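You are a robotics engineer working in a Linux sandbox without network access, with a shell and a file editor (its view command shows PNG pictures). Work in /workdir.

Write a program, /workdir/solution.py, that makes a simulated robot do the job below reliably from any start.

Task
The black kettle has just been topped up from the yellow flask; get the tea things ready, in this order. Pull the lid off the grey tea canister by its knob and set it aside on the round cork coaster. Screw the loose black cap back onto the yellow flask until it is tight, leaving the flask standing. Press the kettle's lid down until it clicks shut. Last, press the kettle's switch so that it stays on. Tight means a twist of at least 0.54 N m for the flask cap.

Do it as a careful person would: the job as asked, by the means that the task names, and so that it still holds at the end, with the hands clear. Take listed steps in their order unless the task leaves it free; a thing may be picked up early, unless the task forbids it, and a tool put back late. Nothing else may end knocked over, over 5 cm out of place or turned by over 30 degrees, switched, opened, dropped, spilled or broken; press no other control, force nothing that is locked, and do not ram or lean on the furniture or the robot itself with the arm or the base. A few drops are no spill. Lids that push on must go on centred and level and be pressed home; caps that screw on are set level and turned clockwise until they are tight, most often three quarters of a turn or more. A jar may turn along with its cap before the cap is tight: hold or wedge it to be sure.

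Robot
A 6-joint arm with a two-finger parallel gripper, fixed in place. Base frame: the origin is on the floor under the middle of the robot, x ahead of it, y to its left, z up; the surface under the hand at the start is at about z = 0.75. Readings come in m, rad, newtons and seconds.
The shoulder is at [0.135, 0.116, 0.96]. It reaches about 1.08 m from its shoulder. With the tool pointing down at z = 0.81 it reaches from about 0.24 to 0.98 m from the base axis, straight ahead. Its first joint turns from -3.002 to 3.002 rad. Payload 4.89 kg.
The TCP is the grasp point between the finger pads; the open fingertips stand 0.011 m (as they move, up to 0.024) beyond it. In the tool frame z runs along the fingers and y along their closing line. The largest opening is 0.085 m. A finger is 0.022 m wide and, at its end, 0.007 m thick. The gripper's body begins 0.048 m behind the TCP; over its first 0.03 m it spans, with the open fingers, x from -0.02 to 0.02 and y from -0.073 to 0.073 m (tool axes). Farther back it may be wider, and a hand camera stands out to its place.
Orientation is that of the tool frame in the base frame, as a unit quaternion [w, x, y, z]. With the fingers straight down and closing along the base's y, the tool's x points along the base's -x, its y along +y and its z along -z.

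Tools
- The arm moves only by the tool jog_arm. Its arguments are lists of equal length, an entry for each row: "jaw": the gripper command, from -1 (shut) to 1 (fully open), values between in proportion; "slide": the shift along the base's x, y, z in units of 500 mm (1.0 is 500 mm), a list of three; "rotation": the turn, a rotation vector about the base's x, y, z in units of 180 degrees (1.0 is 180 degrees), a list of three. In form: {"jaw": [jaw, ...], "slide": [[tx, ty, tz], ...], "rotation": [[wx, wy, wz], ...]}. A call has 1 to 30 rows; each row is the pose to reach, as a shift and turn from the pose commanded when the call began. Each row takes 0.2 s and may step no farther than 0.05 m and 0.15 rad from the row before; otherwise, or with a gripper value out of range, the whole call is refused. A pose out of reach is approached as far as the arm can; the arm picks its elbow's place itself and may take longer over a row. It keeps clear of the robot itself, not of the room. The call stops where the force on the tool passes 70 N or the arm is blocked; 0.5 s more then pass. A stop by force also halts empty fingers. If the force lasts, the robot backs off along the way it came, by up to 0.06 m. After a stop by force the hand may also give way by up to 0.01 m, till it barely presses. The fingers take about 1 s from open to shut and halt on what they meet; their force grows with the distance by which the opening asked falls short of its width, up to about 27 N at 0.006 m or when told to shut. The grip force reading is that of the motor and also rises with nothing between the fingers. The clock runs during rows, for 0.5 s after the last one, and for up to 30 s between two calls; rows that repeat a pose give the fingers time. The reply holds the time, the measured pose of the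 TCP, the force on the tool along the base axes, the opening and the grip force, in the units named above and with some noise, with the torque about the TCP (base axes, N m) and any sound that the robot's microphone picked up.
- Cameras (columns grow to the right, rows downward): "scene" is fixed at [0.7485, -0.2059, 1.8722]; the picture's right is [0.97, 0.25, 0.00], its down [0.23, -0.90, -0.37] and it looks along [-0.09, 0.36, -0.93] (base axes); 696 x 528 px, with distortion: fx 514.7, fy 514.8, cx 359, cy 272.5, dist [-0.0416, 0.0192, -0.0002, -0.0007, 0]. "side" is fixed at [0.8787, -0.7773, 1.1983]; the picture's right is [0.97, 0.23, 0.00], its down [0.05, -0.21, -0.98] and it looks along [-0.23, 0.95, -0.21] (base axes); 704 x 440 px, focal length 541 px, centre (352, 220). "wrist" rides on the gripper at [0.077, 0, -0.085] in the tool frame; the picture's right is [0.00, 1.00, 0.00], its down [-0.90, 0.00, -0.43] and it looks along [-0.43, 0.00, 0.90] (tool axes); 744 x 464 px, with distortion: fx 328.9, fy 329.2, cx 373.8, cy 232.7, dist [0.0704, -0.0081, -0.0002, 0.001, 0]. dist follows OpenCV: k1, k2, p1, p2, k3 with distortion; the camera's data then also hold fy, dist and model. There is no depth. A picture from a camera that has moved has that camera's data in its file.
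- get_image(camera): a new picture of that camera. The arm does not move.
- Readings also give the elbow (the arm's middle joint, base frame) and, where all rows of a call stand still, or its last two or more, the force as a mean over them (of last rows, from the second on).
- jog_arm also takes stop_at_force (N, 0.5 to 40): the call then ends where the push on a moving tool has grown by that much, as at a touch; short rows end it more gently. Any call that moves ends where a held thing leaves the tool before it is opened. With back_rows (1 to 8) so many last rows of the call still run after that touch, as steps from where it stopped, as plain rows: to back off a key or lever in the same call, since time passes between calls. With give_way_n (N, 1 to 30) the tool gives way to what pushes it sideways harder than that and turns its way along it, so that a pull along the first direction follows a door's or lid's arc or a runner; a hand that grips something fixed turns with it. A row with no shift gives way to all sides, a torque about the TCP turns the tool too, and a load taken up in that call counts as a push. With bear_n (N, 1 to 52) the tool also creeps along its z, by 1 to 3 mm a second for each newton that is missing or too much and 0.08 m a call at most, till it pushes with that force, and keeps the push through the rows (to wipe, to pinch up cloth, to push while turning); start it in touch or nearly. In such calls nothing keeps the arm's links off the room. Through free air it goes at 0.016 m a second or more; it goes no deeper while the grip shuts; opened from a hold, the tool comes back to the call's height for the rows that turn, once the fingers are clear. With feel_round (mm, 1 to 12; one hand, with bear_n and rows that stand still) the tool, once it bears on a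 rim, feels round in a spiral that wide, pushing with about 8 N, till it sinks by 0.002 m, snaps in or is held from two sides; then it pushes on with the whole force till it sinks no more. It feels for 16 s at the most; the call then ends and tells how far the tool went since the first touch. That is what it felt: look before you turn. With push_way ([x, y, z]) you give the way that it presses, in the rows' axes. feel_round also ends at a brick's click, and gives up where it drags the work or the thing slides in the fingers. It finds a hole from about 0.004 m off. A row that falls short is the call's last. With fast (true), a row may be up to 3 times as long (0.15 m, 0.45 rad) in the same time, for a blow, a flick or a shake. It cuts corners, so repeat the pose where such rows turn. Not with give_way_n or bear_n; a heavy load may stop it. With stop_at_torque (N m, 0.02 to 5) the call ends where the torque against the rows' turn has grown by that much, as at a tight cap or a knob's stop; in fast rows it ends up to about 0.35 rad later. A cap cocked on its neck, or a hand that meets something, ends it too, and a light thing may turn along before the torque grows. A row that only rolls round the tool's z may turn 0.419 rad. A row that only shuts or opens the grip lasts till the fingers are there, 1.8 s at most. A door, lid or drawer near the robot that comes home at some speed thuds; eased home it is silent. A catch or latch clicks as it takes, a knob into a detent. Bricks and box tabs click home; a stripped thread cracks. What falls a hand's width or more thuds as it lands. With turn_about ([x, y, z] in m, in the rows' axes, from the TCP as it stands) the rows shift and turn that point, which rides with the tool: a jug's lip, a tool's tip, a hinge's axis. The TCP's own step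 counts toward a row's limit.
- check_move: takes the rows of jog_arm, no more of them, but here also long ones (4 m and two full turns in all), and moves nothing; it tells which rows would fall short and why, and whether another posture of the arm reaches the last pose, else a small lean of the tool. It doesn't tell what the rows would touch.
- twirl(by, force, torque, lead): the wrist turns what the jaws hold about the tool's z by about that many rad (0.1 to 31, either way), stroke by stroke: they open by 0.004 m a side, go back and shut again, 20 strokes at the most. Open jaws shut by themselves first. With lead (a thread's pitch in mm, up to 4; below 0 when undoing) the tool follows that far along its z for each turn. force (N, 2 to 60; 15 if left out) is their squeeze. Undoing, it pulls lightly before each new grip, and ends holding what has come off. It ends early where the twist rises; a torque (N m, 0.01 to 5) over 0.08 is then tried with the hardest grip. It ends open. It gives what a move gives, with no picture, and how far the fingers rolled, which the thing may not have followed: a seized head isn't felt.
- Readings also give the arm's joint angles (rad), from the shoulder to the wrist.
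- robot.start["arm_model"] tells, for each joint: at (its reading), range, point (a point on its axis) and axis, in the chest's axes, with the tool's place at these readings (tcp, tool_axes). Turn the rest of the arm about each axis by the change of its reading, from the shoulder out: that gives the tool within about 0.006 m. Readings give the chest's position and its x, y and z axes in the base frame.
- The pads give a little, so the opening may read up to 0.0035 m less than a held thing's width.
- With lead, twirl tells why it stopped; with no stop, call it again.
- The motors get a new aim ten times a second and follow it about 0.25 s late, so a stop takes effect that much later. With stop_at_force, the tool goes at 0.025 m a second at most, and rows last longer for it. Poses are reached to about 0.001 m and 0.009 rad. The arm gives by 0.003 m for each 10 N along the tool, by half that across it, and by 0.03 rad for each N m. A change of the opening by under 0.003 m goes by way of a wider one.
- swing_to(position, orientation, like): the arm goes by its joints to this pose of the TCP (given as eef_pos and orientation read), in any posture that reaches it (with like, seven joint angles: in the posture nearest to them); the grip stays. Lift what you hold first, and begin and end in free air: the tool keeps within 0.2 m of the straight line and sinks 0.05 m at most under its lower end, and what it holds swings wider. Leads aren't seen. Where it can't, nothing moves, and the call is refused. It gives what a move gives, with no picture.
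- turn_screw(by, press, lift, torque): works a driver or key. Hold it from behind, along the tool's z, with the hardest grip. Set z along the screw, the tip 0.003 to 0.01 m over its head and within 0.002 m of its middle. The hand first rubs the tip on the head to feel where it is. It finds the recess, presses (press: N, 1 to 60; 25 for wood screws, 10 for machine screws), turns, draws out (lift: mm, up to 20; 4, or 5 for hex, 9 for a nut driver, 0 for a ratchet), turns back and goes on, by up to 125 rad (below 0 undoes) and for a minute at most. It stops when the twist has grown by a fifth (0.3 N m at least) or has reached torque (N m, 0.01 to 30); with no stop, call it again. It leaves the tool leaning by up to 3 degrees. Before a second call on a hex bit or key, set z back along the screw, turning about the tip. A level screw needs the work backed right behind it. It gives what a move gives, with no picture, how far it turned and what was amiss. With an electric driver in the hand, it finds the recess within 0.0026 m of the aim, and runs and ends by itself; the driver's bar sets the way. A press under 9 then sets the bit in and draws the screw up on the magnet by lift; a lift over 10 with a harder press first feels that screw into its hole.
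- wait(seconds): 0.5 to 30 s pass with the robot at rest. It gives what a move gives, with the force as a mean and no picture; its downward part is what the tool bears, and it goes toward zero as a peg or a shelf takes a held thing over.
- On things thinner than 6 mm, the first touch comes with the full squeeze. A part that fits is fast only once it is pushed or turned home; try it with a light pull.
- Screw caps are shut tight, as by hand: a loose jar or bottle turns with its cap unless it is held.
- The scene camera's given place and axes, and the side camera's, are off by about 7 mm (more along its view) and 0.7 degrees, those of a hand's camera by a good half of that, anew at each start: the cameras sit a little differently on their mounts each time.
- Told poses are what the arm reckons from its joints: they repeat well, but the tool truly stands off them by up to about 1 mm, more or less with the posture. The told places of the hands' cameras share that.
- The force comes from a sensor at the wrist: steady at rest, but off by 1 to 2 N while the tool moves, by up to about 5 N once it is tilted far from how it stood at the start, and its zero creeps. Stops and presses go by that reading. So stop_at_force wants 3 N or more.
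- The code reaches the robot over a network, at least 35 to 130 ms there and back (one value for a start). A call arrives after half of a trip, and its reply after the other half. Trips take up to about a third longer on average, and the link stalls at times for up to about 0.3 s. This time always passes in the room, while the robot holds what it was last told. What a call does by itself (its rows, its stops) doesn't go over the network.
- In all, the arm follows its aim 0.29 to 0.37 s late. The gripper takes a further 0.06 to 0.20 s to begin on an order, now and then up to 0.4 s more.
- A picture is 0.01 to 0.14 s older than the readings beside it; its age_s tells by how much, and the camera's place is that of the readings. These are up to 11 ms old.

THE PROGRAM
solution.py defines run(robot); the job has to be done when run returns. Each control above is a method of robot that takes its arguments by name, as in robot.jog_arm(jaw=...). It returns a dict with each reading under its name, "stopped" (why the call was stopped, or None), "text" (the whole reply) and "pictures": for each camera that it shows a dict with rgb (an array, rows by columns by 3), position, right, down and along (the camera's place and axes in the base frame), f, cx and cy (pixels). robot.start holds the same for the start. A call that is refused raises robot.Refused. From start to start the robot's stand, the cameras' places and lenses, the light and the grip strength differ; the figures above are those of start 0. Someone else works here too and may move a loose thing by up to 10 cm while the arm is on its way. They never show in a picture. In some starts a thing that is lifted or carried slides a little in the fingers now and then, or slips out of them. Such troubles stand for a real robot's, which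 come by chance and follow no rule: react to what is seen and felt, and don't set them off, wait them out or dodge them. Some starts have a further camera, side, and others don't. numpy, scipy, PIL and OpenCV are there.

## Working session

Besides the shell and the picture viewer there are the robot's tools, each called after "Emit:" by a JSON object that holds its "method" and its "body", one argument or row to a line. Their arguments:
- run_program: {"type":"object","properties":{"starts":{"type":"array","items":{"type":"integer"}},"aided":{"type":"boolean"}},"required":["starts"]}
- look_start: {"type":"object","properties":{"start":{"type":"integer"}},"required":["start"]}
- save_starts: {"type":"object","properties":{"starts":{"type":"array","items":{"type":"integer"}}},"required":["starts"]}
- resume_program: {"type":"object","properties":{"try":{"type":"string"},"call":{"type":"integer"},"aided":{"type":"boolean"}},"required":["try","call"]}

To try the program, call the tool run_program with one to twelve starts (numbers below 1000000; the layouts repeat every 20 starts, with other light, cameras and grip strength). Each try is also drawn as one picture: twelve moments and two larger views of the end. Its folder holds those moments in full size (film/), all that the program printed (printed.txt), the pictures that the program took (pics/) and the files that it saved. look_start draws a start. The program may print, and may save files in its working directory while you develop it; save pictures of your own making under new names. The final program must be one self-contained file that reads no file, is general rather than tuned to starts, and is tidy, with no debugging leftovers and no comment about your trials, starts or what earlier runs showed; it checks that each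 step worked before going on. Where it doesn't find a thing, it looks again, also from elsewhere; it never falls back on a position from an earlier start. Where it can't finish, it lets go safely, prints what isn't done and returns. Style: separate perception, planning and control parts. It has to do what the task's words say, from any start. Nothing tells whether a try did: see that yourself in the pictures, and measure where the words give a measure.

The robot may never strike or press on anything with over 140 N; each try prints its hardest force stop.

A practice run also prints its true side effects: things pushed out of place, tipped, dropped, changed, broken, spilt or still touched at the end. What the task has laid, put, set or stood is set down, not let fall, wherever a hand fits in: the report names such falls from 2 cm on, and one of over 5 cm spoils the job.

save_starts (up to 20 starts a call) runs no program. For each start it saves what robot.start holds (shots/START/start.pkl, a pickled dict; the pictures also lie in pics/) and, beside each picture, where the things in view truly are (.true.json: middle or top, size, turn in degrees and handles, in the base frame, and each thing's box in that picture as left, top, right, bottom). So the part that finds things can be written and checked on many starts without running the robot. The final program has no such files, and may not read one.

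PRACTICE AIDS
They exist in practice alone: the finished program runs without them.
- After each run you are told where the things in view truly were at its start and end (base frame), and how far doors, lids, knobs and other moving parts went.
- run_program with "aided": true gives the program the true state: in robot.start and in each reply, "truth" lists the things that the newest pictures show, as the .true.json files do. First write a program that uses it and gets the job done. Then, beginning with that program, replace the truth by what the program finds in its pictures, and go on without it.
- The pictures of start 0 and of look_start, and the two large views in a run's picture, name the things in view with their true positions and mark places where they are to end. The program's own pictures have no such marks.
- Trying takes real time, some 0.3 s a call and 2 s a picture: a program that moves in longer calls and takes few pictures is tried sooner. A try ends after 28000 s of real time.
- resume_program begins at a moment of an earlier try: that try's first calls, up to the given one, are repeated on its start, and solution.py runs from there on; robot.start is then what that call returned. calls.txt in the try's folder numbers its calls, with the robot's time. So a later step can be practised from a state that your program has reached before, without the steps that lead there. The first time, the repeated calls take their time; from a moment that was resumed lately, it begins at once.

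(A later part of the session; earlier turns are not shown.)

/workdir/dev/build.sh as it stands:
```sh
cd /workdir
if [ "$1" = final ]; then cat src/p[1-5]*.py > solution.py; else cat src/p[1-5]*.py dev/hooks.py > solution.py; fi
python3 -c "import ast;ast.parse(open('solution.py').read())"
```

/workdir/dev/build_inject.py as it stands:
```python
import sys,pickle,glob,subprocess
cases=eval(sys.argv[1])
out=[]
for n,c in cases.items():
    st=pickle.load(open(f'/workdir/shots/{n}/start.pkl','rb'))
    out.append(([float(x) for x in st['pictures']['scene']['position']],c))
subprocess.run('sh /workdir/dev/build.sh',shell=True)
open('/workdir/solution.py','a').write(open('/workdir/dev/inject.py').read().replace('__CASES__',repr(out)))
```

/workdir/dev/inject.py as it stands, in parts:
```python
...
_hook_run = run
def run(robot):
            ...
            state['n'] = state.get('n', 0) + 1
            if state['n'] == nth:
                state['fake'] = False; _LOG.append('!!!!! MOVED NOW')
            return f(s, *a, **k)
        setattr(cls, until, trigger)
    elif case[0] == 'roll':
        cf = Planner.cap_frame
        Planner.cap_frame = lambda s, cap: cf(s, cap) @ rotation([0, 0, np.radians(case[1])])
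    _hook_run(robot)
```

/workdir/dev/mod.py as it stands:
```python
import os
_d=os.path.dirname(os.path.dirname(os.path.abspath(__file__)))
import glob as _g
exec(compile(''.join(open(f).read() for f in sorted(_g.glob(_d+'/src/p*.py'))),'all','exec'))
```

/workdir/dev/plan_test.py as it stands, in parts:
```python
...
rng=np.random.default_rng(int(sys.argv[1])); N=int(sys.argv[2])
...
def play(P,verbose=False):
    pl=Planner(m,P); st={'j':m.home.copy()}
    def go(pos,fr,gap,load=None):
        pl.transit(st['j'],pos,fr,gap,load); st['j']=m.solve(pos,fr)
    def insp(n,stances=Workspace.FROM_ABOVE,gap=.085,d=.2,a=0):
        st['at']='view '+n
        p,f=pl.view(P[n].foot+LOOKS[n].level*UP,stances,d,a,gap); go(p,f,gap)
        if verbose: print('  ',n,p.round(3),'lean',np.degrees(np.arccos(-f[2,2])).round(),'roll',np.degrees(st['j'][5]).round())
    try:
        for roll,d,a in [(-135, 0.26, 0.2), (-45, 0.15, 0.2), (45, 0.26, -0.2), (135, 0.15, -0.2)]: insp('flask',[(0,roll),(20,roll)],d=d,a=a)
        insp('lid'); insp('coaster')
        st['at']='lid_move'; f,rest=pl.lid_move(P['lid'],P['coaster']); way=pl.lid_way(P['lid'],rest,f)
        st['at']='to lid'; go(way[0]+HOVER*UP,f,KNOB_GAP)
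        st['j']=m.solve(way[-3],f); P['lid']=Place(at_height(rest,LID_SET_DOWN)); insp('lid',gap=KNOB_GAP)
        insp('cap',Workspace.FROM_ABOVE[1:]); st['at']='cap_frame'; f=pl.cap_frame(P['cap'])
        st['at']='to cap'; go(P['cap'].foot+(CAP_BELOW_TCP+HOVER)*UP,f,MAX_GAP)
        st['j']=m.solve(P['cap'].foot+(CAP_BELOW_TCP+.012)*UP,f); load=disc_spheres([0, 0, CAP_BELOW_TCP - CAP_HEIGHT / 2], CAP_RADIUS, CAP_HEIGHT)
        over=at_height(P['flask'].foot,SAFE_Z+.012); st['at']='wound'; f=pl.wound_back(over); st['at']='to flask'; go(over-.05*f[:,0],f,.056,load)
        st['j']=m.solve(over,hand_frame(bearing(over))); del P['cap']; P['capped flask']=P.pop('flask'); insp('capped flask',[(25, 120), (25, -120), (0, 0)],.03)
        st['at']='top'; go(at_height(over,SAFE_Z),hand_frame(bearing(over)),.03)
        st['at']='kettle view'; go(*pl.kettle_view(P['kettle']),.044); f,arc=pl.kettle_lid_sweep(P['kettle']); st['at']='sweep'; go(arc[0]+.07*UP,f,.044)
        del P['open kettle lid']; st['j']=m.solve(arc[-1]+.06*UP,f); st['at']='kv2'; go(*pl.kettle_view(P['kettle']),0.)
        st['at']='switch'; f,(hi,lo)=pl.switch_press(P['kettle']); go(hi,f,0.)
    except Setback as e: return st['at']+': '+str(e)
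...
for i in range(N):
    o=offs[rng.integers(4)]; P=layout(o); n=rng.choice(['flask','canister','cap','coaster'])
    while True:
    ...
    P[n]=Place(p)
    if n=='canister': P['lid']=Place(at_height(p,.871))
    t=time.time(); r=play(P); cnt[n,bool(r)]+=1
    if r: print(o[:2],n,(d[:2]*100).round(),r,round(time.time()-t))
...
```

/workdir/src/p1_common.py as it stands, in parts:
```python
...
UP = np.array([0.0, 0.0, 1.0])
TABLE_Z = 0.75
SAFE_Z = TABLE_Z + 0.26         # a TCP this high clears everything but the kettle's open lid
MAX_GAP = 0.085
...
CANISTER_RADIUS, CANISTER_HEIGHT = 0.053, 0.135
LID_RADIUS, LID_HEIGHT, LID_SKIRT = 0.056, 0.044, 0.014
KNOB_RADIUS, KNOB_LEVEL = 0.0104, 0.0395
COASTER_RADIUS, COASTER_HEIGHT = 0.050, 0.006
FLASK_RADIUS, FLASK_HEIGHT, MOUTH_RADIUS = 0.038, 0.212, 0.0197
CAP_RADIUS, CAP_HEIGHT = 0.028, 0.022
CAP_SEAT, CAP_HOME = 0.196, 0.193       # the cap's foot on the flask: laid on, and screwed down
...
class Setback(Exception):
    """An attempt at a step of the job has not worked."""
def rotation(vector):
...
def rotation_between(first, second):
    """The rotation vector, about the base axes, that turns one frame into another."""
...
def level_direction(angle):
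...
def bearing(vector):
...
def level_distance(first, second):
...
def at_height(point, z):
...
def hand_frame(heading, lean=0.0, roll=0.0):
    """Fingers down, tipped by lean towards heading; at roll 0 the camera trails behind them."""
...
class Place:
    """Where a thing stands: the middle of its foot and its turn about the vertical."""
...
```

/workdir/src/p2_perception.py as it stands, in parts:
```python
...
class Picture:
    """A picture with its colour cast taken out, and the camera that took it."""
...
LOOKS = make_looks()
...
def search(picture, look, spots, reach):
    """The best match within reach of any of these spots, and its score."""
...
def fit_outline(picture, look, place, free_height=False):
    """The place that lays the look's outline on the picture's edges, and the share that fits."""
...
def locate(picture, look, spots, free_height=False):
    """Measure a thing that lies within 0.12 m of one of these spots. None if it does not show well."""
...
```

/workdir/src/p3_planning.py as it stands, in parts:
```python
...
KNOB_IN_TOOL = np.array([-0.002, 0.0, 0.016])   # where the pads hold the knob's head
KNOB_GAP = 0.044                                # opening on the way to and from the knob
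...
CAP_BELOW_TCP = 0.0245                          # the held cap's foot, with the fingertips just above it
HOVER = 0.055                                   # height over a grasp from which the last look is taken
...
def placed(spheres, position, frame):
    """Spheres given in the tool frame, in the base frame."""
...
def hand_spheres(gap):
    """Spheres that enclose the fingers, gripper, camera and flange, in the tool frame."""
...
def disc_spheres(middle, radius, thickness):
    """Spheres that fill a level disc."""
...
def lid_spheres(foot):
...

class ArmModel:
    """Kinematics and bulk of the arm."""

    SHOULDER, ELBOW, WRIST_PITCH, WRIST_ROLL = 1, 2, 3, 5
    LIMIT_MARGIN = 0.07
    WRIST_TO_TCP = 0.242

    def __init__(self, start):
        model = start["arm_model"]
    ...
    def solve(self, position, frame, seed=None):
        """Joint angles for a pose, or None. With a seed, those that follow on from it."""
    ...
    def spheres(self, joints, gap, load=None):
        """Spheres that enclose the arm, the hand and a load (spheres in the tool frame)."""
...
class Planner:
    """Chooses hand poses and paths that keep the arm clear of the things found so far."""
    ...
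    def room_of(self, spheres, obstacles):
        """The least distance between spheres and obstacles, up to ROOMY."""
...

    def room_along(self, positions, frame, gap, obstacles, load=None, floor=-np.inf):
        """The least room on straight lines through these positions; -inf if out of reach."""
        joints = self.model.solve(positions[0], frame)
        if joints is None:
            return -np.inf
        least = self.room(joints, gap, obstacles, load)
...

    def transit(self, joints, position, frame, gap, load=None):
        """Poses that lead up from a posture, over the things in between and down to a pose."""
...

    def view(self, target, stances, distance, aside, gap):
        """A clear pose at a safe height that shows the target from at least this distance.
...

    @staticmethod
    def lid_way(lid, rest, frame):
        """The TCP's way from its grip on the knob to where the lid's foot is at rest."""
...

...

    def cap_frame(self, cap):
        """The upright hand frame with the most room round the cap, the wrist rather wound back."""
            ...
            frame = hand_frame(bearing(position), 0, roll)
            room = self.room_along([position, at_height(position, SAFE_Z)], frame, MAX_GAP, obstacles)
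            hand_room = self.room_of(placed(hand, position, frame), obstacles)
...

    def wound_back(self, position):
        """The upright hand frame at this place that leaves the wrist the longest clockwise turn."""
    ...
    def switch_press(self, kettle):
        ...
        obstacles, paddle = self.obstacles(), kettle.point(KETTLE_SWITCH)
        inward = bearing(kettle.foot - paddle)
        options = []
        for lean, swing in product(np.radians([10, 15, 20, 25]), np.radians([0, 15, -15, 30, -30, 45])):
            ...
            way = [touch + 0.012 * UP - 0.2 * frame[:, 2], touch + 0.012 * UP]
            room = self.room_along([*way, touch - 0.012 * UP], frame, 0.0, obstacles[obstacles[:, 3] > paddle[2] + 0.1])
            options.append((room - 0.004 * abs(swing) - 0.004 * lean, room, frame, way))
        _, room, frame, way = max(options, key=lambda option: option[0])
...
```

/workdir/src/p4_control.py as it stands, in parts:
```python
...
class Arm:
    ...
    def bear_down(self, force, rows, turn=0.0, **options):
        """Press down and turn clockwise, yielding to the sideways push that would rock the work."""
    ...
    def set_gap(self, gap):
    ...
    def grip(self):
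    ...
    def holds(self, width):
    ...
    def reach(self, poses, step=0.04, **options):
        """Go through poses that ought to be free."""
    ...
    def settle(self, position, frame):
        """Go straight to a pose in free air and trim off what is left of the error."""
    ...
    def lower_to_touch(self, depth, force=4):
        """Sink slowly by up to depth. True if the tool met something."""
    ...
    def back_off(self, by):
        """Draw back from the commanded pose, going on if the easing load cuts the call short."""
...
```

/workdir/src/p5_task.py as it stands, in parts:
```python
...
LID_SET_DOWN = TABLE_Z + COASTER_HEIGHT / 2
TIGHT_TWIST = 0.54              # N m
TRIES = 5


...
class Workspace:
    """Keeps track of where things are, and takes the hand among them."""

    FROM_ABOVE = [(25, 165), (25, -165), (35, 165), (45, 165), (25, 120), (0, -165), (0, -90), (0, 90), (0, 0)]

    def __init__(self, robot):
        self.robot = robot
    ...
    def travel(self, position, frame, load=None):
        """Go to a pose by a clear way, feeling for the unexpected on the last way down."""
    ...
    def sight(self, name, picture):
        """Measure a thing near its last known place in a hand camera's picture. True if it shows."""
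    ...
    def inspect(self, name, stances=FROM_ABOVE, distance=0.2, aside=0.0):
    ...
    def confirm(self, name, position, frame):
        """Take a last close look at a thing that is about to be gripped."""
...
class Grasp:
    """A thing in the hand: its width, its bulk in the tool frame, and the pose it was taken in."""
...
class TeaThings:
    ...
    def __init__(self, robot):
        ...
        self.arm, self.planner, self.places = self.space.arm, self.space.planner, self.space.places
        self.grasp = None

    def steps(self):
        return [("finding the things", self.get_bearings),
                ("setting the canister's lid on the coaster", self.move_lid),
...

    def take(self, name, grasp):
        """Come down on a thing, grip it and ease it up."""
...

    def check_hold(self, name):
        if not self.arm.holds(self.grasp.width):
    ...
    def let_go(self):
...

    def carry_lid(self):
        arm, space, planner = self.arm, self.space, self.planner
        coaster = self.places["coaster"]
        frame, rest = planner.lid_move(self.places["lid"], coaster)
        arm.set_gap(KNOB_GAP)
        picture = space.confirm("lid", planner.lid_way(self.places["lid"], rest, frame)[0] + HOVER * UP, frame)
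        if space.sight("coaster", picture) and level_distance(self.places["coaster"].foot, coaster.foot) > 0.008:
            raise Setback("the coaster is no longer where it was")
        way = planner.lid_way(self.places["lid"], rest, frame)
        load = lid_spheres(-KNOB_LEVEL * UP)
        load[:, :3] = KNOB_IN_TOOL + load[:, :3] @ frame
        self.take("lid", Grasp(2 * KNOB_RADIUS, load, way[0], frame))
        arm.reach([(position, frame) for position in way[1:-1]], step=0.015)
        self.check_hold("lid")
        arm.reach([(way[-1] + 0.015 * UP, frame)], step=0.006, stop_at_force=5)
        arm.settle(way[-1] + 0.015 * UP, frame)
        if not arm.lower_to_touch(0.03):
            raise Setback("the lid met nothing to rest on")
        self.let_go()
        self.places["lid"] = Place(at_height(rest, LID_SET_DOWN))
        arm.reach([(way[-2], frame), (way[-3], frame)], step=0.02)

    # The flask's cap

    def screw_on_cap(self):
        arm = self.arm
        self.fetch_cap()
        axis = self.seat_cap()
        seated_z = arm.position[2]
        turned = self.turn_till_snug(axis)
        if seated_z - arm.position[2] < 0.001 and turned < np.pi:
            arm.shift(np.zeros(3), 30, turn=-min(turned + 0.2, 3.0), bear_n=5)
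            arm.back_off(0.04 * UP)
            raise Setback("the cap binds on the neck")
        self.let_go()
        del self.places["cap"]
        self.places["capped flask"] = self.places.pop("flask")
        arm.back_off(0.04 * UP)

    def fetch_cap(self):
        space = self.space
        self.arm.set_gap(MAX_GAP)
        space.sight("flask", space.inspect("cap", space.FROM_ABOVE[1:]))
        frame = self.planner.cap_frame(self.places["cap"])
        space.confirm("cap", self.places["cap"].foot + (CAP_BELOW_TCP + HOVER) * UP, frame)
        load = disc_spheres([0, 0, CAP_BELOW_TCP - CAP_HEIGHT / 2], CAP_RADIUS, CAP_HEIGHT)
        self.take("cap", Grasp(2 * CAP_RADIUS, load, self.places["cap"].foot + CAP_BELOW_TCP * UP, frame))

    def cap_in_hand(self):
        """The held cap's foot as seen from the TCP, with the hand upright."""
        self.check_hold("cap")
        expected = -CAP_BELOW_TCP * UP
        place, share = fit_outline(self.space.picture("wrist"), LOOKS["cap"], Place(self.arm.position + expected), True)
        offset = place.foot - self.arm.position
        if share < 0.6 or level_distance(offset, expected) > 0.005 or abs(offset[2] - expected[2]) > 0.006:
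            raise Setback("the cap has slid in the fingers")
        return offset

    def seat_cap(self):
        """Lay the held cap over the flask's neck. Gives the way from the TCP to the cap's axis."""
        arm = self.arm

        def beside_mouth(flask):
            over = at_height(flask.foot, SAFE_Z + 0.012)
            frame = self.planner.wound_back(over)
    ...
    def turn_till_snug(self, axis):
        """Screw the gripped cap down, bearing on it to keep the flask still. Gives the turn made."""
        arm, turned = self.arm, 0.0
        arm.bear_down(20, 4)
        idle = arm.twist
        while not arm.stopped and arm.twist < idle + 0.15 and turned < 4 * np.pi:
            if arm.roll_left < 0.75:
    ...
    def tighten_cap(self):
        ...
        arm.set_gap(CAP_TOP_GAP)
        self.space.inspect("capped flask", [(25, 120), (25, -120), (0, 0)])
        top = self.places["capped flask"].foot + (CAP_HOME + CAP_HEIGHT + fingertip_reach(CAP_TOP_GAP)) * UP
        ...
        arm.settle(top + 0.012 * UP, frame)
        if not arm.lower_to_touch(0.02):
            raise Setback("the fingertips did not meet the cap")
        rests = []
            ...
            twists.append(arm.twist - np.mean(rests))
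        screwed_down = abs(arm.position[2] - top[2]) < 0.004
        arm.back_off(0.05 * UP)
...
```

```bash
cd /workdir; python3 - <<'EOF'
p='src/p3_planning.py'; s=open(p).read()
a=s.index('    def room_along('); b=s.index('    def transit(')
s=s[:a]+'''    def room_along(self, poses, gap, obstacles, floor=-np.inf):
        """The least room on straight lines through these poses; -inf if out of reach."""
        joints = self.model.solve(*poses[0])
        if joints is None:
            return -np.inf
        least = self.room(joints, gap, obstacles)
        for (first, frame), (last, last_frame) in zip(poses, poses[1:]):
            turn = rotation_between(frame, last_frame)
            count = int(np.linalg.norm(last - first) / 0.025 + np.linalg.norm(turn) / 0.15) + 1
            for share in np.arange(1, count + 1) / count:
                if least < floor:
                    return least
                joints = self.model.solve(first + share * (last - first), rotation(share * turn) @ frame, joints)
                if joints is None:
                    return -np.inf
                least = min(least, self.room(joints, gap, obstacles))
        return least

'''+s[b:]
a=s.index('    @staticmethod\n    def lid_way'); b=s.index('    def cap_frame(')
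s=s[:a]+'''    def lid_way(self, lid, move):
        """The hand's poses from its grip on the knob to where the lid is at rest."""
        canister, rest = self.places["canister"].foot, move.rest
        passing = min(level_distance(foot, canister) for foot in np.linspace(lid.foot, rest, 12))
        crossing = passing < LID_RADIUS + CANISTER_RADIUS + 0.003
        carry_z = (TABLE_Z + CANISTER_HEIGHT if crossing else rest[2]) + 0.018
        drawn_in = np.clip(level_distance(rest, canister) - 0.118, 0, 0.012) * level_direction(bearing(rest))
        feet = [lid.foot, at_height(lid.foot, carry_z), at_height(rest - drawn_in, carry_z),
                at_height(rest, min(carry_z, rest[2] + 0.08)), rest]
        return [knob_pose(foot, frame) for foot, frame in zip(feet, [move.take] * 2 + [move.put] * 3)]

    def lid_rests(self, coaster, obstacles):
        """Ways to put the lid on the coaster, best first, each as the hand's room, a cost, frame and foot.

        The lid's skirt is wider than the coaster: dead centred it would go round the cork
        and stand on the table, so it is set a little to one side, where the cork bears it.
        """
        outward, hand, options = bearing(coaster.foot), hand_spheres(KNOB_GAP), []
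        for shift, side in product((0.012, 0.018, 0.026), np.radians([0, 50, -50, 100, -100, 150, -150])):
            rest = coaster.foot - shift * level_direction(outward + side) + COASTER_HEIGHT * UP
            if self.room_of(lid_spheres(rest), obstacles) < self.LEAST_ROOM:
                continue
            for lean, swing in product(np.radians(np.arange(22, 52, 2)), np.radians(np.arange(-54, 55, 3))):
                frame = hand_frame(outward + swing, lean, np.pi)
                room = self.room_of(placed(hand, *knob_pose(rest - 0.003 * UP, frame)), obstacles)
                cost = 0.004 * lean + 0.001 * abs(swing) + 0.0002 * abs(side) + 0.7 * shift
                options.append((min(room, 0.015), cost, frame, rest))
        return sorted(options, key=lambda option: option[1] - option[0])

    def lid_move(self, lid, coaster):
        """The move with the most room that takes the lid to the coaster."""
        obstacles = self.obstacles(without=("lid", "coaster"))
        best, best_score = None, -np.inf
        for room_at_rest, cost, put, rest in self.lid_rests(coaster, obstacles):
            floor = max(best_score + cost, -0.003)
            if room_at_rest <= floor:
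                continue
            descent = [knob_pose(rest - 0.003 * UP, put), *self.lid_way(lid, LidMove(put, put, rest))[-2:-4:-1]]
            room_at_rest = min(room_at_rest, self.room_along(descent, KNOB_GAP, obstacles, floor))
            for turn in np.radians([0, 25, -25, 50, -50, 75, -75]):
                turn_cost = cost + 0.005 * abs(turn)
                floor = max(best_score + turn_cost, -0.003)
                if room_at_rest <= floor:
                    break
                move = LidMove(rotation(turn * UP) @ put, put, rest)
                way = [knob_pose(lid.foot + HOVER * UP, move.take), *self.lid_way(lid, move)[:3]]
                room = min(room_at_rest, self.room_along(way, KNOB_GAP, obstacles, floor))
                if room > floor:
                    best, best_score = move, room - turn_cost
        if best is None:
            raise Setback("the hand has no room to take the lid to the coaster")
        return best

'''+s[b:]
s=s.replace('''class ArmModel:''','''def knob_pose(foot, frame):
    """The pose of a hand that holds the lid by its knob."""
    return foot + KNOB_LEVEL * UP - frame @ KNOB_IN_TOOL, frame


@dataclass
class LidMove:
    """The hand frames that take the lid and put it down, and where its foot is to rest."""
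    take: np.ndarray
    put: np.ndarray
    rest: np.ndarray


class ArmModel:''')
s=s.replace("room = self.room_along([position, at_height(position, SAFE_Z)], frame, MAX_GAP, obstacles)",
            "room = self.room_along([(position, frame), (at_height(position, SAFE_Z), frame)], MAX_GAP, obstacles)")
s=s.replace('''            room = self.room_along([*way, touch - 0.012 * UP], frame, 0.0, obstacles[obstacles[:, 3] > paddle[2] + 0.1])
''','''            room = self.room_along([(position, frame) for position in (*way, touch - 0.012 * UP)], 0.0, tall)
''').replace('''        inward = bearing(kettle.foot - paddle)
''','''        inward, tall = bearing(kettle.foot - paddle), obstacles[obstacles[:, 3] > paddle[2] + 0.1]
''')
open(p,'w').write(s)

p='src/p5_task.py'; s=open(p).read()
a=s.index('    def carry_lid('); b=s.index("    # The flask's cap")
s=s[:a]+'''    def carry_lid(self):
        arm, space, planner = self.arm, self.space, self.planner
        coaster = self.places["coaster"]
        move = planner.lid_move(self.places["lid"], coaster)
        arm.set_gap(KNOB_GAP)
        picture = space.confirm("lid", *knob_pose(self.places["lid"].foot + HOVER * UP, move.take))
        if space.sight("coaster", picture) and level_distance(self.places["coaster"].foot, coaster.foot) > 0.008:
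            raise Setback("the coaster is no longer where it was")
        grip, *carry, _ = planner.lid_way(self.places["lid"], move)
        load = lid_spheres(-KNOB_LEVEL * UP)
        load[:, :3] = KNOB_IN_TOOL + load[:, :3] @ move.take
        self.take("lid", Grasp(2 * KNOB_RADIUS, load, *grip))
        arm.reach(carry, step=0.015)
        self.check_hold("lid")
        just_over = knob_pose(move.rest + 0.015 * UP, move.put)
        arm.reach([just_over], step=0.006, stop_at_force=5)
        arm.settle(*just_over)
        if not arm.lower_to_touch(0.03):
            raise Setback("the lid met nothing to rest on")
        self.let_go()
        self.places["lid"] = Place(at_height(move.rest, LID_SET_DOWN))
        arm.reach(carry[:0:-1], step=0.02)

'''+s[b:]
a=s.index('        if not arm.lower_to_touch(0.02):\n            raise Setback("the fingertips'); b=s.index('        screwed_down =')
s=s[:a]+'''        unloaded = arm.twist
        if not arm.lower_to_touch(0.02):
            raise Setback("the fingertips did not meet the cap")
        unloaded = (unloaded + arm.twist) / 2
        for rows in (10, 3, 3):
            arm.bear_down(52, rows)
        twists = [0.0]
        while twists[-1] < TIGHT_TWIST + 0.1 and sum(twist > 0.25 for twist in twists) < 7 and len(twists) < 30:
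            arm.bear_down(52, 2, turn=0.07)
            twists.append(arm.twist - unloaded)
'''+s[b:]
open(p,'w').write(s)
p='dev/plan_test.py'; s=open(p).read()
s=s.replace("f,rest=pl.lid_move(P['lid'],P['coaster']); way=pl.lid_way(P['lid'],rest,f)","t0=time.time(); mv=pl.lid_move(P['lid'],P['coaster']); way=pl.lid_way(P['lid'],mv); rest=mv.rest\n        if verbose: print('   move',[(np.degrees(bearing(f[:,2])).round(),np.degrees(np.arccos(-f[2,2])).round()) for f in (mv.take,mv.put)],(rest-P['coaster'].foot).round(3),round(time.time()-t0,1))")
s=s.replace("go(way[0]+HOVER*UP,f,KNOB_GAP)","go(way[0][0]+HOVER*UP,mv.take,KNOB_GAP)").replace("m.solve(way[-3],f)","m.solve(*way[-3])")
s=s.replace("        if verbose: print('  ',n,","        if 0: print('  ',n,")
s=s.replace("n=rng.choice(['flask','canister','cap','coaster'])","n=rng.choice(sys.argv[3:] or ['flask','canister','cap','coaster']); late=n=='late'; n='coaster' if late else n; old=P['coaster'].foot")
s=s.replace("    if n=='canister'","    if late: P['lid']=Place(old+[-.008,-.009,.003])\n    if n=='canister'")
s=s.replace("cnt[n,bool(r)]","cnt[str(n),bool(r)]")
open(p,'w').write(s)
p='dev/inject.py'; s=open(p).read()
s=s.replace("    _hook_run(robot)","""    elif case[0] == 'unwound':
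        wb = Planner.wound_back
        Planner.wound_back = lambda s, p: wb(s, p) @ rotation([0, 0, case[1]])
    _hook_run(robot)""")
open(p,'w').write(s)
EOF
export OMP_NUM_THREADS=1; python3 dev/plan_test.py 0 0 | sed 's/np.float64//g';  (timeout 500 python3 dev/plan_test.py 1 50 late > /tmp/a1 & timeout 500 python3 dev/plan_test.py 2 70 canister coaster > /tmp/a2; wait); cat /tmp/a1 /tmp/a2
```

```text
   move [((25.0), (44.0)), ((25.0), (44.0))] [ 0.01  -0.007  0.006] 3.0
[0, 0, 0] None 3.8
   move [((25.0), (22.0)), ((25.0), (22.0))] [-0.009 -0.008  0.006] 0.8
[-0.05, 0, 0] None 1.5
   move [((24.0), (22.0)), ((24.0), (22.0))] [-0.009 -0.008  0.006] 0.8
[-0.1, 0, 0] None 1.5
   move [((-39.0), (22.0)), ((-39.0), (22.0))] [-0.006  0.01   0.006] 0.8
[-0.1, -0.05, 0] None 1.6
[]
[0, 0] coaster [4. 5.] lid_move: the hand has no room to take the lid to the coaster 13
[0, 0] coaster [3. 8.] lid_move: the hand has no room to take the lid to the coaster 14
[0, 0] coaster [5. 0.] lid_move: the hand has no room to take the lid to the coaster 14
[0, 0] coaster [8. 3.] lid_move: the hand has no room to take the lid to the coaster 13
[0, 0] coaster [-0.  4.] lid_move: the hand has no room to take the lid to the coaster 7
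[0, 0] coaster [1. 4.] lid_move: the hand has no room to take the lid to the coaster 10
[(('coaster', False), 44), (('coaster', True), 6)]
[0, 0] coaster [4. 6.] lid_move: the hand has no room to take the lid to the coaster 14
[0, 0] coaster [7. 2.] lid_move: the hand has no room to take the lid to the coaster 13
[0, 0] canister [ 3. -0.] lid_move: the hand has no room to take the lid to the coaster 1
[0, 0] canister [ 2. -6.] lid_move: the hand has no room to take the lid to the coaster 5
[0, 0] canister [ 1. -3.] lid_move: the hand has no room to take the lid to the coaster 6
[(('canister', False), 33), (('canister', True), 3), (('coaster', False), 32), (('coaster', True), 2)]
```

```bash
cd /workdir; python3 dev/build_inject.py "{8:('moved','coaster',(-0.02,0.08),'take',1),0:('unwound',2.6),9:('moved','coaster',(0.03,-0.06),'take',1),1:('slip','lid','up>0.028'),4:('moved','kettle',(-0.04,-0.05),'look_at_kettle',1)}"
```

```text
(no output)
```

Emit:
{"method": "run_program", "body": {
  "starts": [8,0,9,1,4],
  "aided": true
}}

```text
start 8: the program ran to its end; ended at 135 s after 54 calls; force stops 0; side effects: none; picture: runs/023_start8/film.png
truly, at the start (base frame, m): canister middle [0.95, -0.08, 0.817], turned -90.0 degrees; yellow flask middle [0.65, -0.08, 0.856], turned -90.0 degrees; kettle lid middle [0.635, 0.33, 1.022], turned to 82.0 degrees (shut 0.0, open 82.0); kettle switch middle [0.638, 0.233, 0.788], turned to 0.0 degrees (shut 0.0, open 14.0); kettle middle [0.614, 0.33, 0.864], turned 0.0 degrees
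truly, at the end (base frame, m): canister middle [0.95, -0.08, 0.817], turned -90.0 degrees; yellow flask middle [0.65, -0.08, 0.856], turned -90.0 degrees; kettle lid middle [0.635, 0.33, 1.022], turned to 82.0 degrees (shut 0.0, open 82.0); kettle switch middle [0.638, 0.233, 0.788], turned to 0.0 degrees (shut 0.0, open 14.0); lid middle [1.074, -0.012, 0.776], turned -90.0 degrees; coaster middle [1.1, -0.101, 0.753], turned -90.0 degrees; cleaning cloth middle [0.948, 0.137, 0.755], its own corners [[0.854, 0.028, 0.753], [1.062, 0.041, 0.751], [0.97, 0.171, 0.759], [0.834, 0.233, 0.755]], 87% lying open; flask cap middle [0.77, -0.16, 0.761], turned -90.0 degrees; mid-desk ashtray lid middle [1.25, 0.1, 0.783], turned -15.0 degrees; mid-desk ashtray middle [1.25, 0.1, 0.767], turned -90.0 degrees; cigarette butt middle [1.258, 0.107, 0.758], turned 82.0 degrees; cigarette butt middle [1.272, 0.099, 0.758], turned -85.0 degrees; sponge middle [1.15, 0.24, 0.766]; middle desk drawer middle [1.265, -0.071, 0.638], slid to 0.0 (shut 0.0, open 0.29)
truly, parts that move: kettle lid turns from 0 (shut) to 82 (open) degrees: 82 at the start, 82 to 82 on the way, 82 at the end; kettle switch turns from 0 (shut) to 14 (open) degrees: 0 at the start, 0 to 0 on the way, 0 at the end; surface cleaner bottle trigger turns from 0 (shut) to 20 (open) degrees: -0 at the start, -0 to -0 on the way, -0 at the end; middle desk drawer slides from 0 (shut) to 290 (open) mm: 0 at the start, 0 to 0 on the way, 0 at the end
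case ('moved', 'coaster', (-0.02, 0.08), 'take', 1)
setback 31 the lid lies beside the coaster
setback 36 the hand has no room to take the lid to the coaster
setback 42 the hand has no room to take the lid to the coaster
setback 47 the hand has no room to take the lid to the coaster
setback 52 the hand has no room to take the lid to the coaster
Stopped: the hand has no room to take the lid to the coaster. Not done: setting the canister's lid on the coaster; screwing the cap onto the flask; tightening the cap; shutting the kettle's lid; switching the kettle on.
calls 54 sim 134.8 real 120

start 0: the program ran to its end; ended at 222 s after 99 calls; force stops 0; side effects: none; picture: runs/023_start0/film.png
truly, at the start (base frame, m): canister middle [0.95, -0.08, 0.817], turned -90.0 degrees; yellow flask middle [0.65, -0.08, 0.856], turned -90.0 degrees; kettle lid middle [0.635, 0.33, 1.022], turned to 82.0 degrees (shut 0.0, open 82.0); kettle switch middle [0.638, 0.233, 0.788], turned to 0.0 degrees (shut 0.0, open 14.0)
truly, at the end (base frame, m): canister middle [0.95, -0.08, 0.817], turned -90.0 degrees; yellow flask middle [0.65, -0.081, 0.856], turned -90.0 degrees; kettle lid middle [0.586, 0.33, 0.965], turned to -0.0 degrees (shut 0.0, open 82.0); kettle switch middle [0.637, 0.234, 0.779], turned to 14.0 degrees (shut 0.0, open 14.0); flask cap middle [0.65, -0.081, 0.954], turned -139.0 degrees; kettle middle [0.614, 0.33, 0.864], turned 0.0 degrees; mug middle [0.53, 0.09, 0.797], turned -70.0 degrees; kettle base plug middle [0.78, 0.488, 0.9], turned 0.0 degrees; teaspoon middle [0.65, 0.17, 0.757], turned 2.0 degrees; kettle base middle [0.582, 0.33, 0.761], turned 0.0 degrees
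truly, parts that move: kettle lid turns from 0 (shut) to 82 (open) degrees: 82 at the start, -0 to 82 on the way, -0 at the end; kettle switch turns from 0 (shut) to 14 (open) degrees: 0 at the start, 0 to 14 on the way, 14 at the end
case ('unwound', 2.6)
The tea things are ready.
calls 99 sim 222.0 real 152

start 9: the program ran to its end; ended at 227 s after 108 calls; force stops 0; side effects: none; picture: runs/023_start9/film.png
truly, at the start (base frame, m): canister middle [0.85, -0.08, 0.817], turned -90.0 degrees; yellow flask middle [0.55, -0.08, 0.856], turned -90.0 degrees; kettle lid middle [0.535, 0.33, 1.022], turned to 82.0 degrees (shut 0.0, open 82.0); kettle switch middle [0.538, 0.233, 0.788], turned to 0.0 degrees (shut 0.0, open 14.0); lid middle [0.85, -0.08, 0.893], turned -90.0 degrees
truly, at the end (base frame, m): canister middle [0.85, -0.08, 0.817], turned -90.0 degrees; yellow flask middle [0.55, -0.082, 0.856], turned -89.0 degrees; kettle lid middle [0.486, 0.33, 0.965], turned to -0.0 degrees (shut 0.0, open 82.0); kettle switch middle [0.537, 0.234, 0.779], turned to 14.0 degrees (shut 0.0, open 14.0); flask cap middle [0.55, -0.082, 0.954], turned 11.0 degrees; kettle middle [0.514, 0.33, 0.864], turned 0.0 degrees; mug middle [0.43, 0.09, 0.797], turned -70.0 degrees; kettle base plug middle [0.68, 0.488, 0.9], turned 0.0 degrees; teaspoon middle [0.55, 0.17, 0.757], turned 2.0 degrees; kettle base middle [0.482, 0.33, 0.761], turned 0.0 degrees
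truly, parts that move: kettle lid turns from 0 (shut) to 82 (open) degrees: 82 at the start, -0 to 82 on the way, -0 at the end; kettle switch turns from 0 (shut) to 14 (open) degrees: 0 at the start, 0 to 14 on the way, 14 at the end
case ('moved', 'coaster', (0.03, -0.06), 'take', 1)
setback 28 the lid lies beside the coaster
The tea things are ready.
calls 108 sim 227.4 real 152

start 1: the program ran to its end; ended at 223 s after 109 calls; force stops 0; side effects: none; picture: runs/023_start1/film.png
truly, at the start (base frame, m): canister middle [0.85, -0.08, 0.817], turned -90.0 degrees; yellow flask middle [0.55, -0.08, 0.856], turned -90.0 degrees; kettle lid middle [0.535, 0.33, 1.022], turned to 82.0 degrees (shut 0.0, open 82.0); kettle switch middle [0.538, 0.233, 0.788], turned to 0.0 degrees (shut 0.0, open 14.0)
truly, at the end (base frame, m): canister middle [0.85, -0.08, 0.817], turned -90.0 degrees; yellow flask middle [0.55, -0.081, 0.856], turned -92.0 degrees; kettle lid middle [0.486, 0.33, 0.965], turned to -0.0 degrees (shut 0.0, open 82.0); kettle switch middle [0.537, 0.234, 0.779], turned to 14.0 degrees (shut 0.0, open 14.0); flask cap middle [0.55, -0.081, 0.954], turned 7.0 degrees; kettle middle [0.514, 0.33, 0.864], turned 0.0 degrees; mug middle [0.43, 0.09, 0.797], turned -70.0 degrees; kettle base plug middle [0.68, 0.488, 0.9], turned 0.0 degrees; teaspoon middle [0.55, 0.17, 0.757], turned 2.0 degrees; kettle base middle [0.482, 0.33, 0.761], turned 0.0 degrees
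truly, parts that move: kettle lid turns from 0 (shut) to 82 (open) degrees: 82 at the start, -0 to 82 on the way, -0 at the end; kettle switch turns from 0 (shut) to 14 (open) degrees: 0 at the start, 0 to 14 on the way, 14 at the end; middle desk drawer slides from 0 (shut) to 290 (open) mm: 0 at the start, 0 to 0 on the way, 0 at the end; surface cleaner bottle trigger turns from 0 (shut) to 20 (open) degrees: -0 at the start, -0 to -0 on the way, -0 at the end
case ('slip', 'lid', 'up>0.028')
setback 24 the arm stopped in row 3: the held thing left the tool
The tea things are ready.
calls 109 sim 222.7 real 145

start 4: the program ran to its end; ended at 202 s after 95 calls; force stops 0; side effects: none; picture: runs/023_start4/film.png
truly, at the start (base frame, m): canister middle [0.95, -0.08, 0.817], turned -90.0 degrees; yellow flask middle [0.65, -0.08, 0.856], turned -90.0 degrees; kettle lid middle [0.635, 0.33, 1.022], turned to 82.0 degrees (shut 0.0, open 82.0); kettle switch middle [0.638, 0.233, 0.788], turned to 0.0 degrees (shut 0.0, open 14.0); kettle middle [0.614, 0.33, 0.864], turned 0.0 degrees
truly, at the end (base frame, m): canister middle [0.95, -0.08, 0.817], turned -90.0 degrees; yellow flask middle [0.649, -0.081, 0.856], turned -89.0 degrees; kettle lid middle [0.586, 0.33, 0.965], turned to -0.0 degrees (shut 0.0, open 82.0); kettle switch middle [0.637, 0.234, 0.779], turned to 14.0 degrees (shut 0.0, open 14.0); flask cap middle [0.649, -0.081, 0.954], turned 12.0 degrees; kettle middle [0.614, 0.33, 0.864], turned 0.0 degrees; mug middle [0.53, 0.09, 0.797], turned -70.0 degrees; kettle base plug middle [0.78, 0.488, 0.9], turned 0.0 degrees; teaspoon middle [0.65, 0.17, 0.757], turned 2.0 degrees; kettle base middle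 [0.582, 0.33, 0.761], turned 0.0 degrees
truly, parts that move: kettle lid turns from 0 (shut) to 82 (open) degrees: 82 at the start, -0 to 82 on the way, -0 at the end; kettle switch turns from 0 (shut) to 14 (open) degrees: 0 at the start, 0 to 14 on the way, 14 at the end
case ('moved', 'kettle', (-0.04, -0.05), 'look_at_kettle', 1)
The tea things are ready.
calls 95 sim 202.4 real 143
```

```bash
cd /workdir; cat > dev/t3.py <<'EOF'
import sys; sys.path.insert(0,'dev')
from mod import *
import pickle,time
s=pickle.load(open('shots/0/start.pkl','rb')); m=ArmModel(s)
P={k:Place(np.array(v)) for k,v in dict(flask=(.65,-.08,.75),canister=(.95,-.08,.75),lid=(1.074,-.012,.753),cap=(.77,-.16,.75),coaster=(1.1,-.1,.75),kettle=(.582,.33,.75)).items()}
pl=Planner(m,P); ob=pl.obstacles(("lid","coaster"))
for name,foot in (('take',P['lid'].foot),('put c',P['coaster'].foot+[0.01,-0.007,0.003]),('put s',P['coaster'].foot+[0.001,-0.012,0.003]),('put +y',P['coaster'].foot+[0.001,0.012,0.003])):
  print(name)
  for lean in (30,36,40,44,48,50):
    row=[]
    for h in range(-60,61,10):
        f=hand_frame(np.radians(h),np.radians(lean),np.pi)
        r=pl.room_along([knob_pose(foot,f),knob_pose(foot+0.03*UP,f)],KNOB_GAP,ob)
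        row.append('  . ' if r==-np.inf else f'{r*1000:4.0f}')
    print(lean,''.join(row))
EOF
python3 dev/t3.py; python3 dev/brief.py 023_start0 023_start4 | cut -c1-200; python3 dev/rel.py 023; grep -E "carry_lid|in hand lid" runs/023_start0/log.txt | cut -c1-150 | tail -12
```

```text
take
30   .   .   .   -5  -1  .   .  -14 -22 -22  .   .   . 
36   .   .   -7  -7  -8  .   .  -22 -29 -30 -27  .   . 
40   .   .   -4 -11 -17  .   .  -25 -34 -35 -31 -20  . 
44   .    2  -2 -15 -25  .   .  -28 -39 -39 -39 -26  . 
48   .    8  -1 -17 -31  .   .  -35 -48 -48 -43 -32  . 
50   .   10  -1 -17 -37  .   .  -37 -49 -52 -44 -33  . 
put c
30   .   .   .   .   .   .   .   .   .   .   .   .   . 
36   .   .   .   .   .   .  -16  .   .   .   .   .   . 
40   .   .   .   .   .   .  -21  -8  .   .   .   .   . 
44   .   .   .  -54  .   .  -25 -12   1  .   .   .   . 
48   .   .   .  -58  .   .  -29 -20  -5  .   .   .   . 
50   .   .   .  -60  .   .  -31 -24  -7   4  .   .   . 
put s
30   .   .   .   .   .   .   .   .   .   .   .   .   . 
36   .   .   .   .   .   .  -21  -8  .   .   .   .   . 
40   .   .   .  -45  .   .  -26 -10   3  .   .   .   . 
44   .   .   .  -45  .   .  -29 -15  -1   1  .   .   . 
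48   .   .  -61 -51  .   .  -32 -22  -6  -2  .   .   . 
50   .   .  -60 -56  .   .  -34 -26  -8  -4  .   .   . 
put +y
30   .   .   .   .   .   .   .   .   .   .   .   .   . 
36   .   .   .   .   .   .  -22 -22  -8  .   .   .   . 
40   .   .   .  -43  .   .  -30 -27 -10  .   .   .   . 
44   .   .   .  -44  .   .  -39 -30 -16  -2  .   .   . 
48   .   .  -55 -50  .   .  -43 -33 -22  -6  .   .   . 
50   .   .  -56 -55  .   .  -45 -36 -26  -8  .   .   . 
023_start0 tw [-0.02, -0.02, 0.49, 0.61, 0.72] z 0.8069 0.9706 0.9883 0.9927 0.801 | flask 0.81/0.96 lid 0.82/1.00 coaste 0.00/1.00 cap 0.80/0.78 capped 0.76/1.00 kettle 0.45/0.54 worst 0.14
023_start4 tw [-0.02, -0.02, 0.51, 0.58, 0.71] z 0.8078 0.9704 0.9892 0.9937 0.803 | flask 0.73/0.99 lid 0.76/1.00 coaste 0.02/1.00 cap 0.77/0.80 capped 0.75/1.00 kettle 0.42/0.45 worst 0.32
     !!!!! MOVED NOW 
023_start0 ask cap [120 -80] coaster [450 -20] easpoon [  0 250] lid-coaster [11. -7. 23.] 4
023_start1 ask cap [120 -80] coaster [450 -20] easpoon [  0 250] lid-coaster [-8. -9. 23.] 4
023_start4 ask cap [120 -80] coaster [450 -20] easpoon [  0 250] lid-coaster [10. -6. 23.] 4
023_start8 ask cap [120 -80] coaster [450 -20] easpoon [  0 250] lid-coaster [-26.  89.  23.] 2
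023_start9 ask cap [120 -80] coaster [450 -20] easpoon [  0 250] lid-coaster [  1. -12.  23.] 4
      in hand lid [-13.5   0.6  28.6] tilt 0 yaw -90.0 flask [0.65, -0.08, 0.856] -90.0 rel 0.0
 22 t43 move_lid/carry_lid/take n6 p[0.9408, -0.0849, 0.9348] F[-0.1, -0.7, -0.7] M[0.0, -0.02, -0.02] g0.0213  ['heard: pop']
      in hand lid [-13.    0.6  29. ] tilt 0 yaw -90.0 flask [0.65, -0.08, 0.856] -90.0 rel 0.0
 23 t48 move_lid/carry_lid/reach n17 p[1.0998, -0.1108, 0.8889] F[-0.3, -0.6, 0.0] M[-0.03, 0.06, -0.03] g0.0213  
      in hand lid [-12.8   0.9  29.1] tilt 1 yaw -90.0 flask [0.65, -0.08, 0.856] -90.0 rel 0.0
 24 t51 move_lid/carry_lid/reach n12 p[1.0999, -0.1109, 0.8229] F[0.2, -0.7, -0.1] M[-0.02, 0.07, 0.01] g0.0213  
      in hand lid [-13.1   0.7  29. ] tilt 0 yaw -90.0 flask [0.65, -0.08, 0.856] -90.0 rel 0.0
 25 t54 move_lid/carry_lid/lower_to_touch n16 p[1.0997, -0.111, 0.8069] F[-0.2, -1.1, 0.8] M[0.02, -0.01, -0.05] g0.0213 stopped in row 12: the force 
      in hand lid [-12.9   0.8  29.1] tilt 1 yaw -90.0 flask [0.65, -0.08, 0.856] -90.0 rel 0.0
 26 t55 carry_lid/let_go/set_gap n1 p[1.0997, -0.1109, 0.8071] F[-0.2, -0.8, 0.2] M[0.0, 0.02, -0.01] g0.0448  
      in hand lid [-13.8   0.9  30. ] tilt 4 yaw -90.0 flask [0.65, -0.08, 0.856] -90.0 rel 0.0
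 27 t58 move_lid/carry_lid/reach n9 p[1.0877, -0.1104, 0.9546] F[0.2, -0.5, -0.2] M[0.0, 0.02, -0.03] g0.0448  
```

```bash
cd /workdir; cat > dev/t4.py <<'EOF'
import sys; sys.path.insert(0,'dev')
from mod import *
import pickle,glob
res={}
for d in sorted(glob.glob('runs/0[12][09]_*'))[-12:]:
    start,shots=pickle.load(open(d+'/shots.pkl','rb')); m=ArmModel(start); mount=np.zeros(6)
    for s in shots:
        mount=s.get('mount',mount)
        f=s.get('fits',[])
        if 'wrist' not in s['pictures'] or not f or f[-1][0] not in ('flask','capped flask') or f[0][0]!=f[-1][0]: continue
        a=s['arm']; pic=Picture(s['pictures']['wrist'],m.spheres(np.array(a['joint angles'])[m.moving],a['finger_gap']),mount)
        for look in ('flask','capped flask'):
            sc,pl=search(pic,LOOKS[look],[at_height(f[-1][1],.75)],.12); _,sh=fit_outline(pic,LOOKS[look],pl)
            res.setdefault((f[-1][0],look),[]).append((sc,sh))
for k,v in res.items(): print('is',k[0],'look',k[1],len(v),np.min(v,0).round(2),np.max(v,0).round(2))
EOF
python3 dev/t4.py
```

```text
is flask look flask 60 [0.76 0.4 ] [0.91 1.  ]
is flask look capped flask 60 [0.02 0.28] [0.1  0.52]
is capped flask look flask 12 [0.15 0.37] [0.19 0.54]
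is capped flask look capped flask 12 [0.74 0.97] [0.79 1.  ]
```

```bash
cd /workdir; python3 - <<'EOF'
p='src/p5_task.py'; s=open(p).read()
s=s.replace('''(0, 90), (0, 0)]
''','''(0, 90), (0, 0)]
    OVER_FLASK = [(25, 120), (25, -120), (0, 0)]
''')
s=s.replace('''        self.grasp = None

    def steps''','''        self.grasp = None
        self.cap_grasp = None

    def steps''')
a=s.index('    def take(self'); b=s.index('    def check_hold')
s=s[:a]+'''    def close_on(self, name, width, position, frame):
        """Come straight down on a thing and grip it."""
        arm = self.arm
        arm.settle(at_height(position, arm.position[2]), frame)
        arm.reach([(position, frame)], step=0.005, stop_at_force=5)
        arm.settle(position, frame)
        arm.grip()
        if not arm.holds(width):
            raise Setback(f"the fingers missed the {name}")

    def take(self, name, grasp):
        """Grip a thing and ease it up."""
        self.close_on(name, grasp.width, grasp.position, grasp.frame)
        self.grasp = grasp
        self.arm.shift(0.012 * UP, 6)
        self.check_hold(name)

'''+s[b:]
a=s.index('    def screw_on_cap('); b=s.index('    def cap_in_hand(')
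s=s[:a]+'''    def screw_on_cap(self):
        arm = self.arm
        if "capped flask" in self.places:
            return
        arm.set_gap(MAX_GAP)
        if self.cap_grasp is not None and self.cap_lies_on_neck():
            self.grip_cap_on_neck()
            axis = np.zeros(3)
        else:
            self.fetch_cap()
            axis = self.seat_cap()
        arm.bear_down(SCREWING_PUSH, 4)
        seated_z = arm.position[2]
        turned = self.turn_till_snug(axis)
        if seated_z - arm.position[2] < 0.001 and turned < np.pi:
            arm.bear_down(5, 30, turn=-min(turned + 0.2, np.pi))
            arm.back_off(0.04 * UP)
            raise Setback("the cap binds on the neck")
        self.let_go()
        del self.places["cap"]
        self.places["capped flask"] = self.places.pop("flask")
        arm.back_off(0.04 * UP)

    def cap_lies_on_neck(self):
        """Whether a cap that slipped out of the fingers has come down on the flask."""
        space, foot = self.space, self.places["flask"].foot
        space.travel(*self.planner.view(foot + FLASK_HEIGHT * UP, space.OVER_FLASK, 0.2, 0.0, self.arm.gap))
        place = locate(space.picture("wrist"), LOOKS["capped flask"], [foot])
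        if place is not None:
            self.places["flask"] = place
        return place is not None

    def grip_cap_on_neck(self):
        position = self.places["flask"].foot + (CAP_SEAT + CAP_BELOW_TCP) * UP
        frame = self.planner.wound_back(position)
        self.space.travel(at_height(position, SAFE_Z), frame)
        self.close_on("cap", 2 * CAP_RADIUS, position, frame)
        self.grasp = self.cap_grasp

    def fetch_cap(self):
        space = self.space
        space.sight("flask", space.inspect("cap"))
        frame = self.planner.cap_frame(self.places["cap"])
        space.confirm("cap", self.places["cap"].foot + (CAP_BELOW_TCP + HOVER) * UP, frame)
        load = disc_spheres([0, 0, CAP_BELOW_TCP - CAP_HEIGHT / 2], CAP_RADIUS, CAP_HEIGHT)
        self.cap_grasp = Grasp(2 * CAP_RADIUS, load, self.places["cap"].foot + CAP_BELOW_TCP * UP, frame)
        self.take("cap", self.cap_grasp)

'''+s[b:]
s=s.replace('''        arm, turned = self.arm, 0.0
        arm.bear_down(20, 4)
        idle = arm.twist
''','''        arm, idle, turned = self.arm, self.arm.twist, 0.0
''')
s=s.replace("arm.bear_down(20, ","arm.bear_down(SCREWING_PUSH, ").replace("arm.bear_down(52, ","arm.bear_down(TIGHTENING_PUSH, ")
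s=s.replace('''TRIES = 5
''','''SCREWING_PUSH = 20              # N
TIGHTENING_PUSH = 52            # N
TRIES = 5
''')
s=s.replace('''self.space.inspect("capped flask", [(25, 120), (25, -120), (0, 0)])''','''self.space.inspect("capped flask", Workspace.OVER_FLASK)''')
s=s.replace("space.OVER_FLASK","Workspace.OVER_FLASK").replace("WorkWorkspace","Workspace")
open(p,'w').write(s)
EOF
grep -n "OVER_FLASK" src/p5_task.py; sed -i "s/insp('cap',Workspace.FROM_ABOVE\[1:\])/insp('cap')/; s/if 0: print('  ',n,/if verbose and n=='cap': print('  ',n,/" dev/plan_test.py; OMP_NUM_THREADS=1 python3 dev/plan_test.py 0 0 | sed 's/np.float64//g'
python3 dev/build_inject.py "{2:('slip','cap','far>0.1 and 0.2<up<0.232 and level_distance(p,job.places[\"flask\"].foot)<0.004'),3:('slip','cap','level_distance(p,job.places[\"flask\"].foot)<0.016 and job.arm.position[2]>1.0'),6:('slip','cap','level_distance(p,job.places[\"flask\"].foot)<0.051 and up>0.24')}"
```

```text
21:    OVER_FLASK = [(25, 120), (25, -120), (0, 0)]
276:        space.travel(*self.planner.view(foot + FLASK_HEIGHT * UP, Workspace.OVER_FLASK, 0.2, 0.0, self.arm.gap))
360:        self.space.inspect("capped flask", Workspace.OVER_FLASK)
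   move [((25.0), (44.0)), ((25.0), (44.0))] [ 0.01  -0.007  0.006] 3.1
   cap [ 0.699 -0.136  1.01 ] lean 25.0 roll 152.0
[0, 0, 0] None 3.9
   move [((25.0), (22.0)), ((25.0), (22.0))] [-0.009 -0.008  0.006] 0.8
   cap [ 0.65  -0.135  1.01 ] lean 25.0 roll 150.0
[-0.05, 0, 0] None 1.6
   move [((24.0), (22.0)), ((24.0), (22.0))] [-0.009 -0.008  0.006] 0.9
   cap [ 0.6   -0.134  1.01 ] lean 25.0 roll 149.0
[-0.1, 0, 0] None 1.7
   move [((-39.0), (22.0)), ((-39.0), (22.0))] [-0.006  0.01   0.006] 0.8
   cap [ 0.602 -0.179  1.01 ] lean 25.0 roll 149.0
[-0.1, -0.05, 0] None 1.7
[]
```

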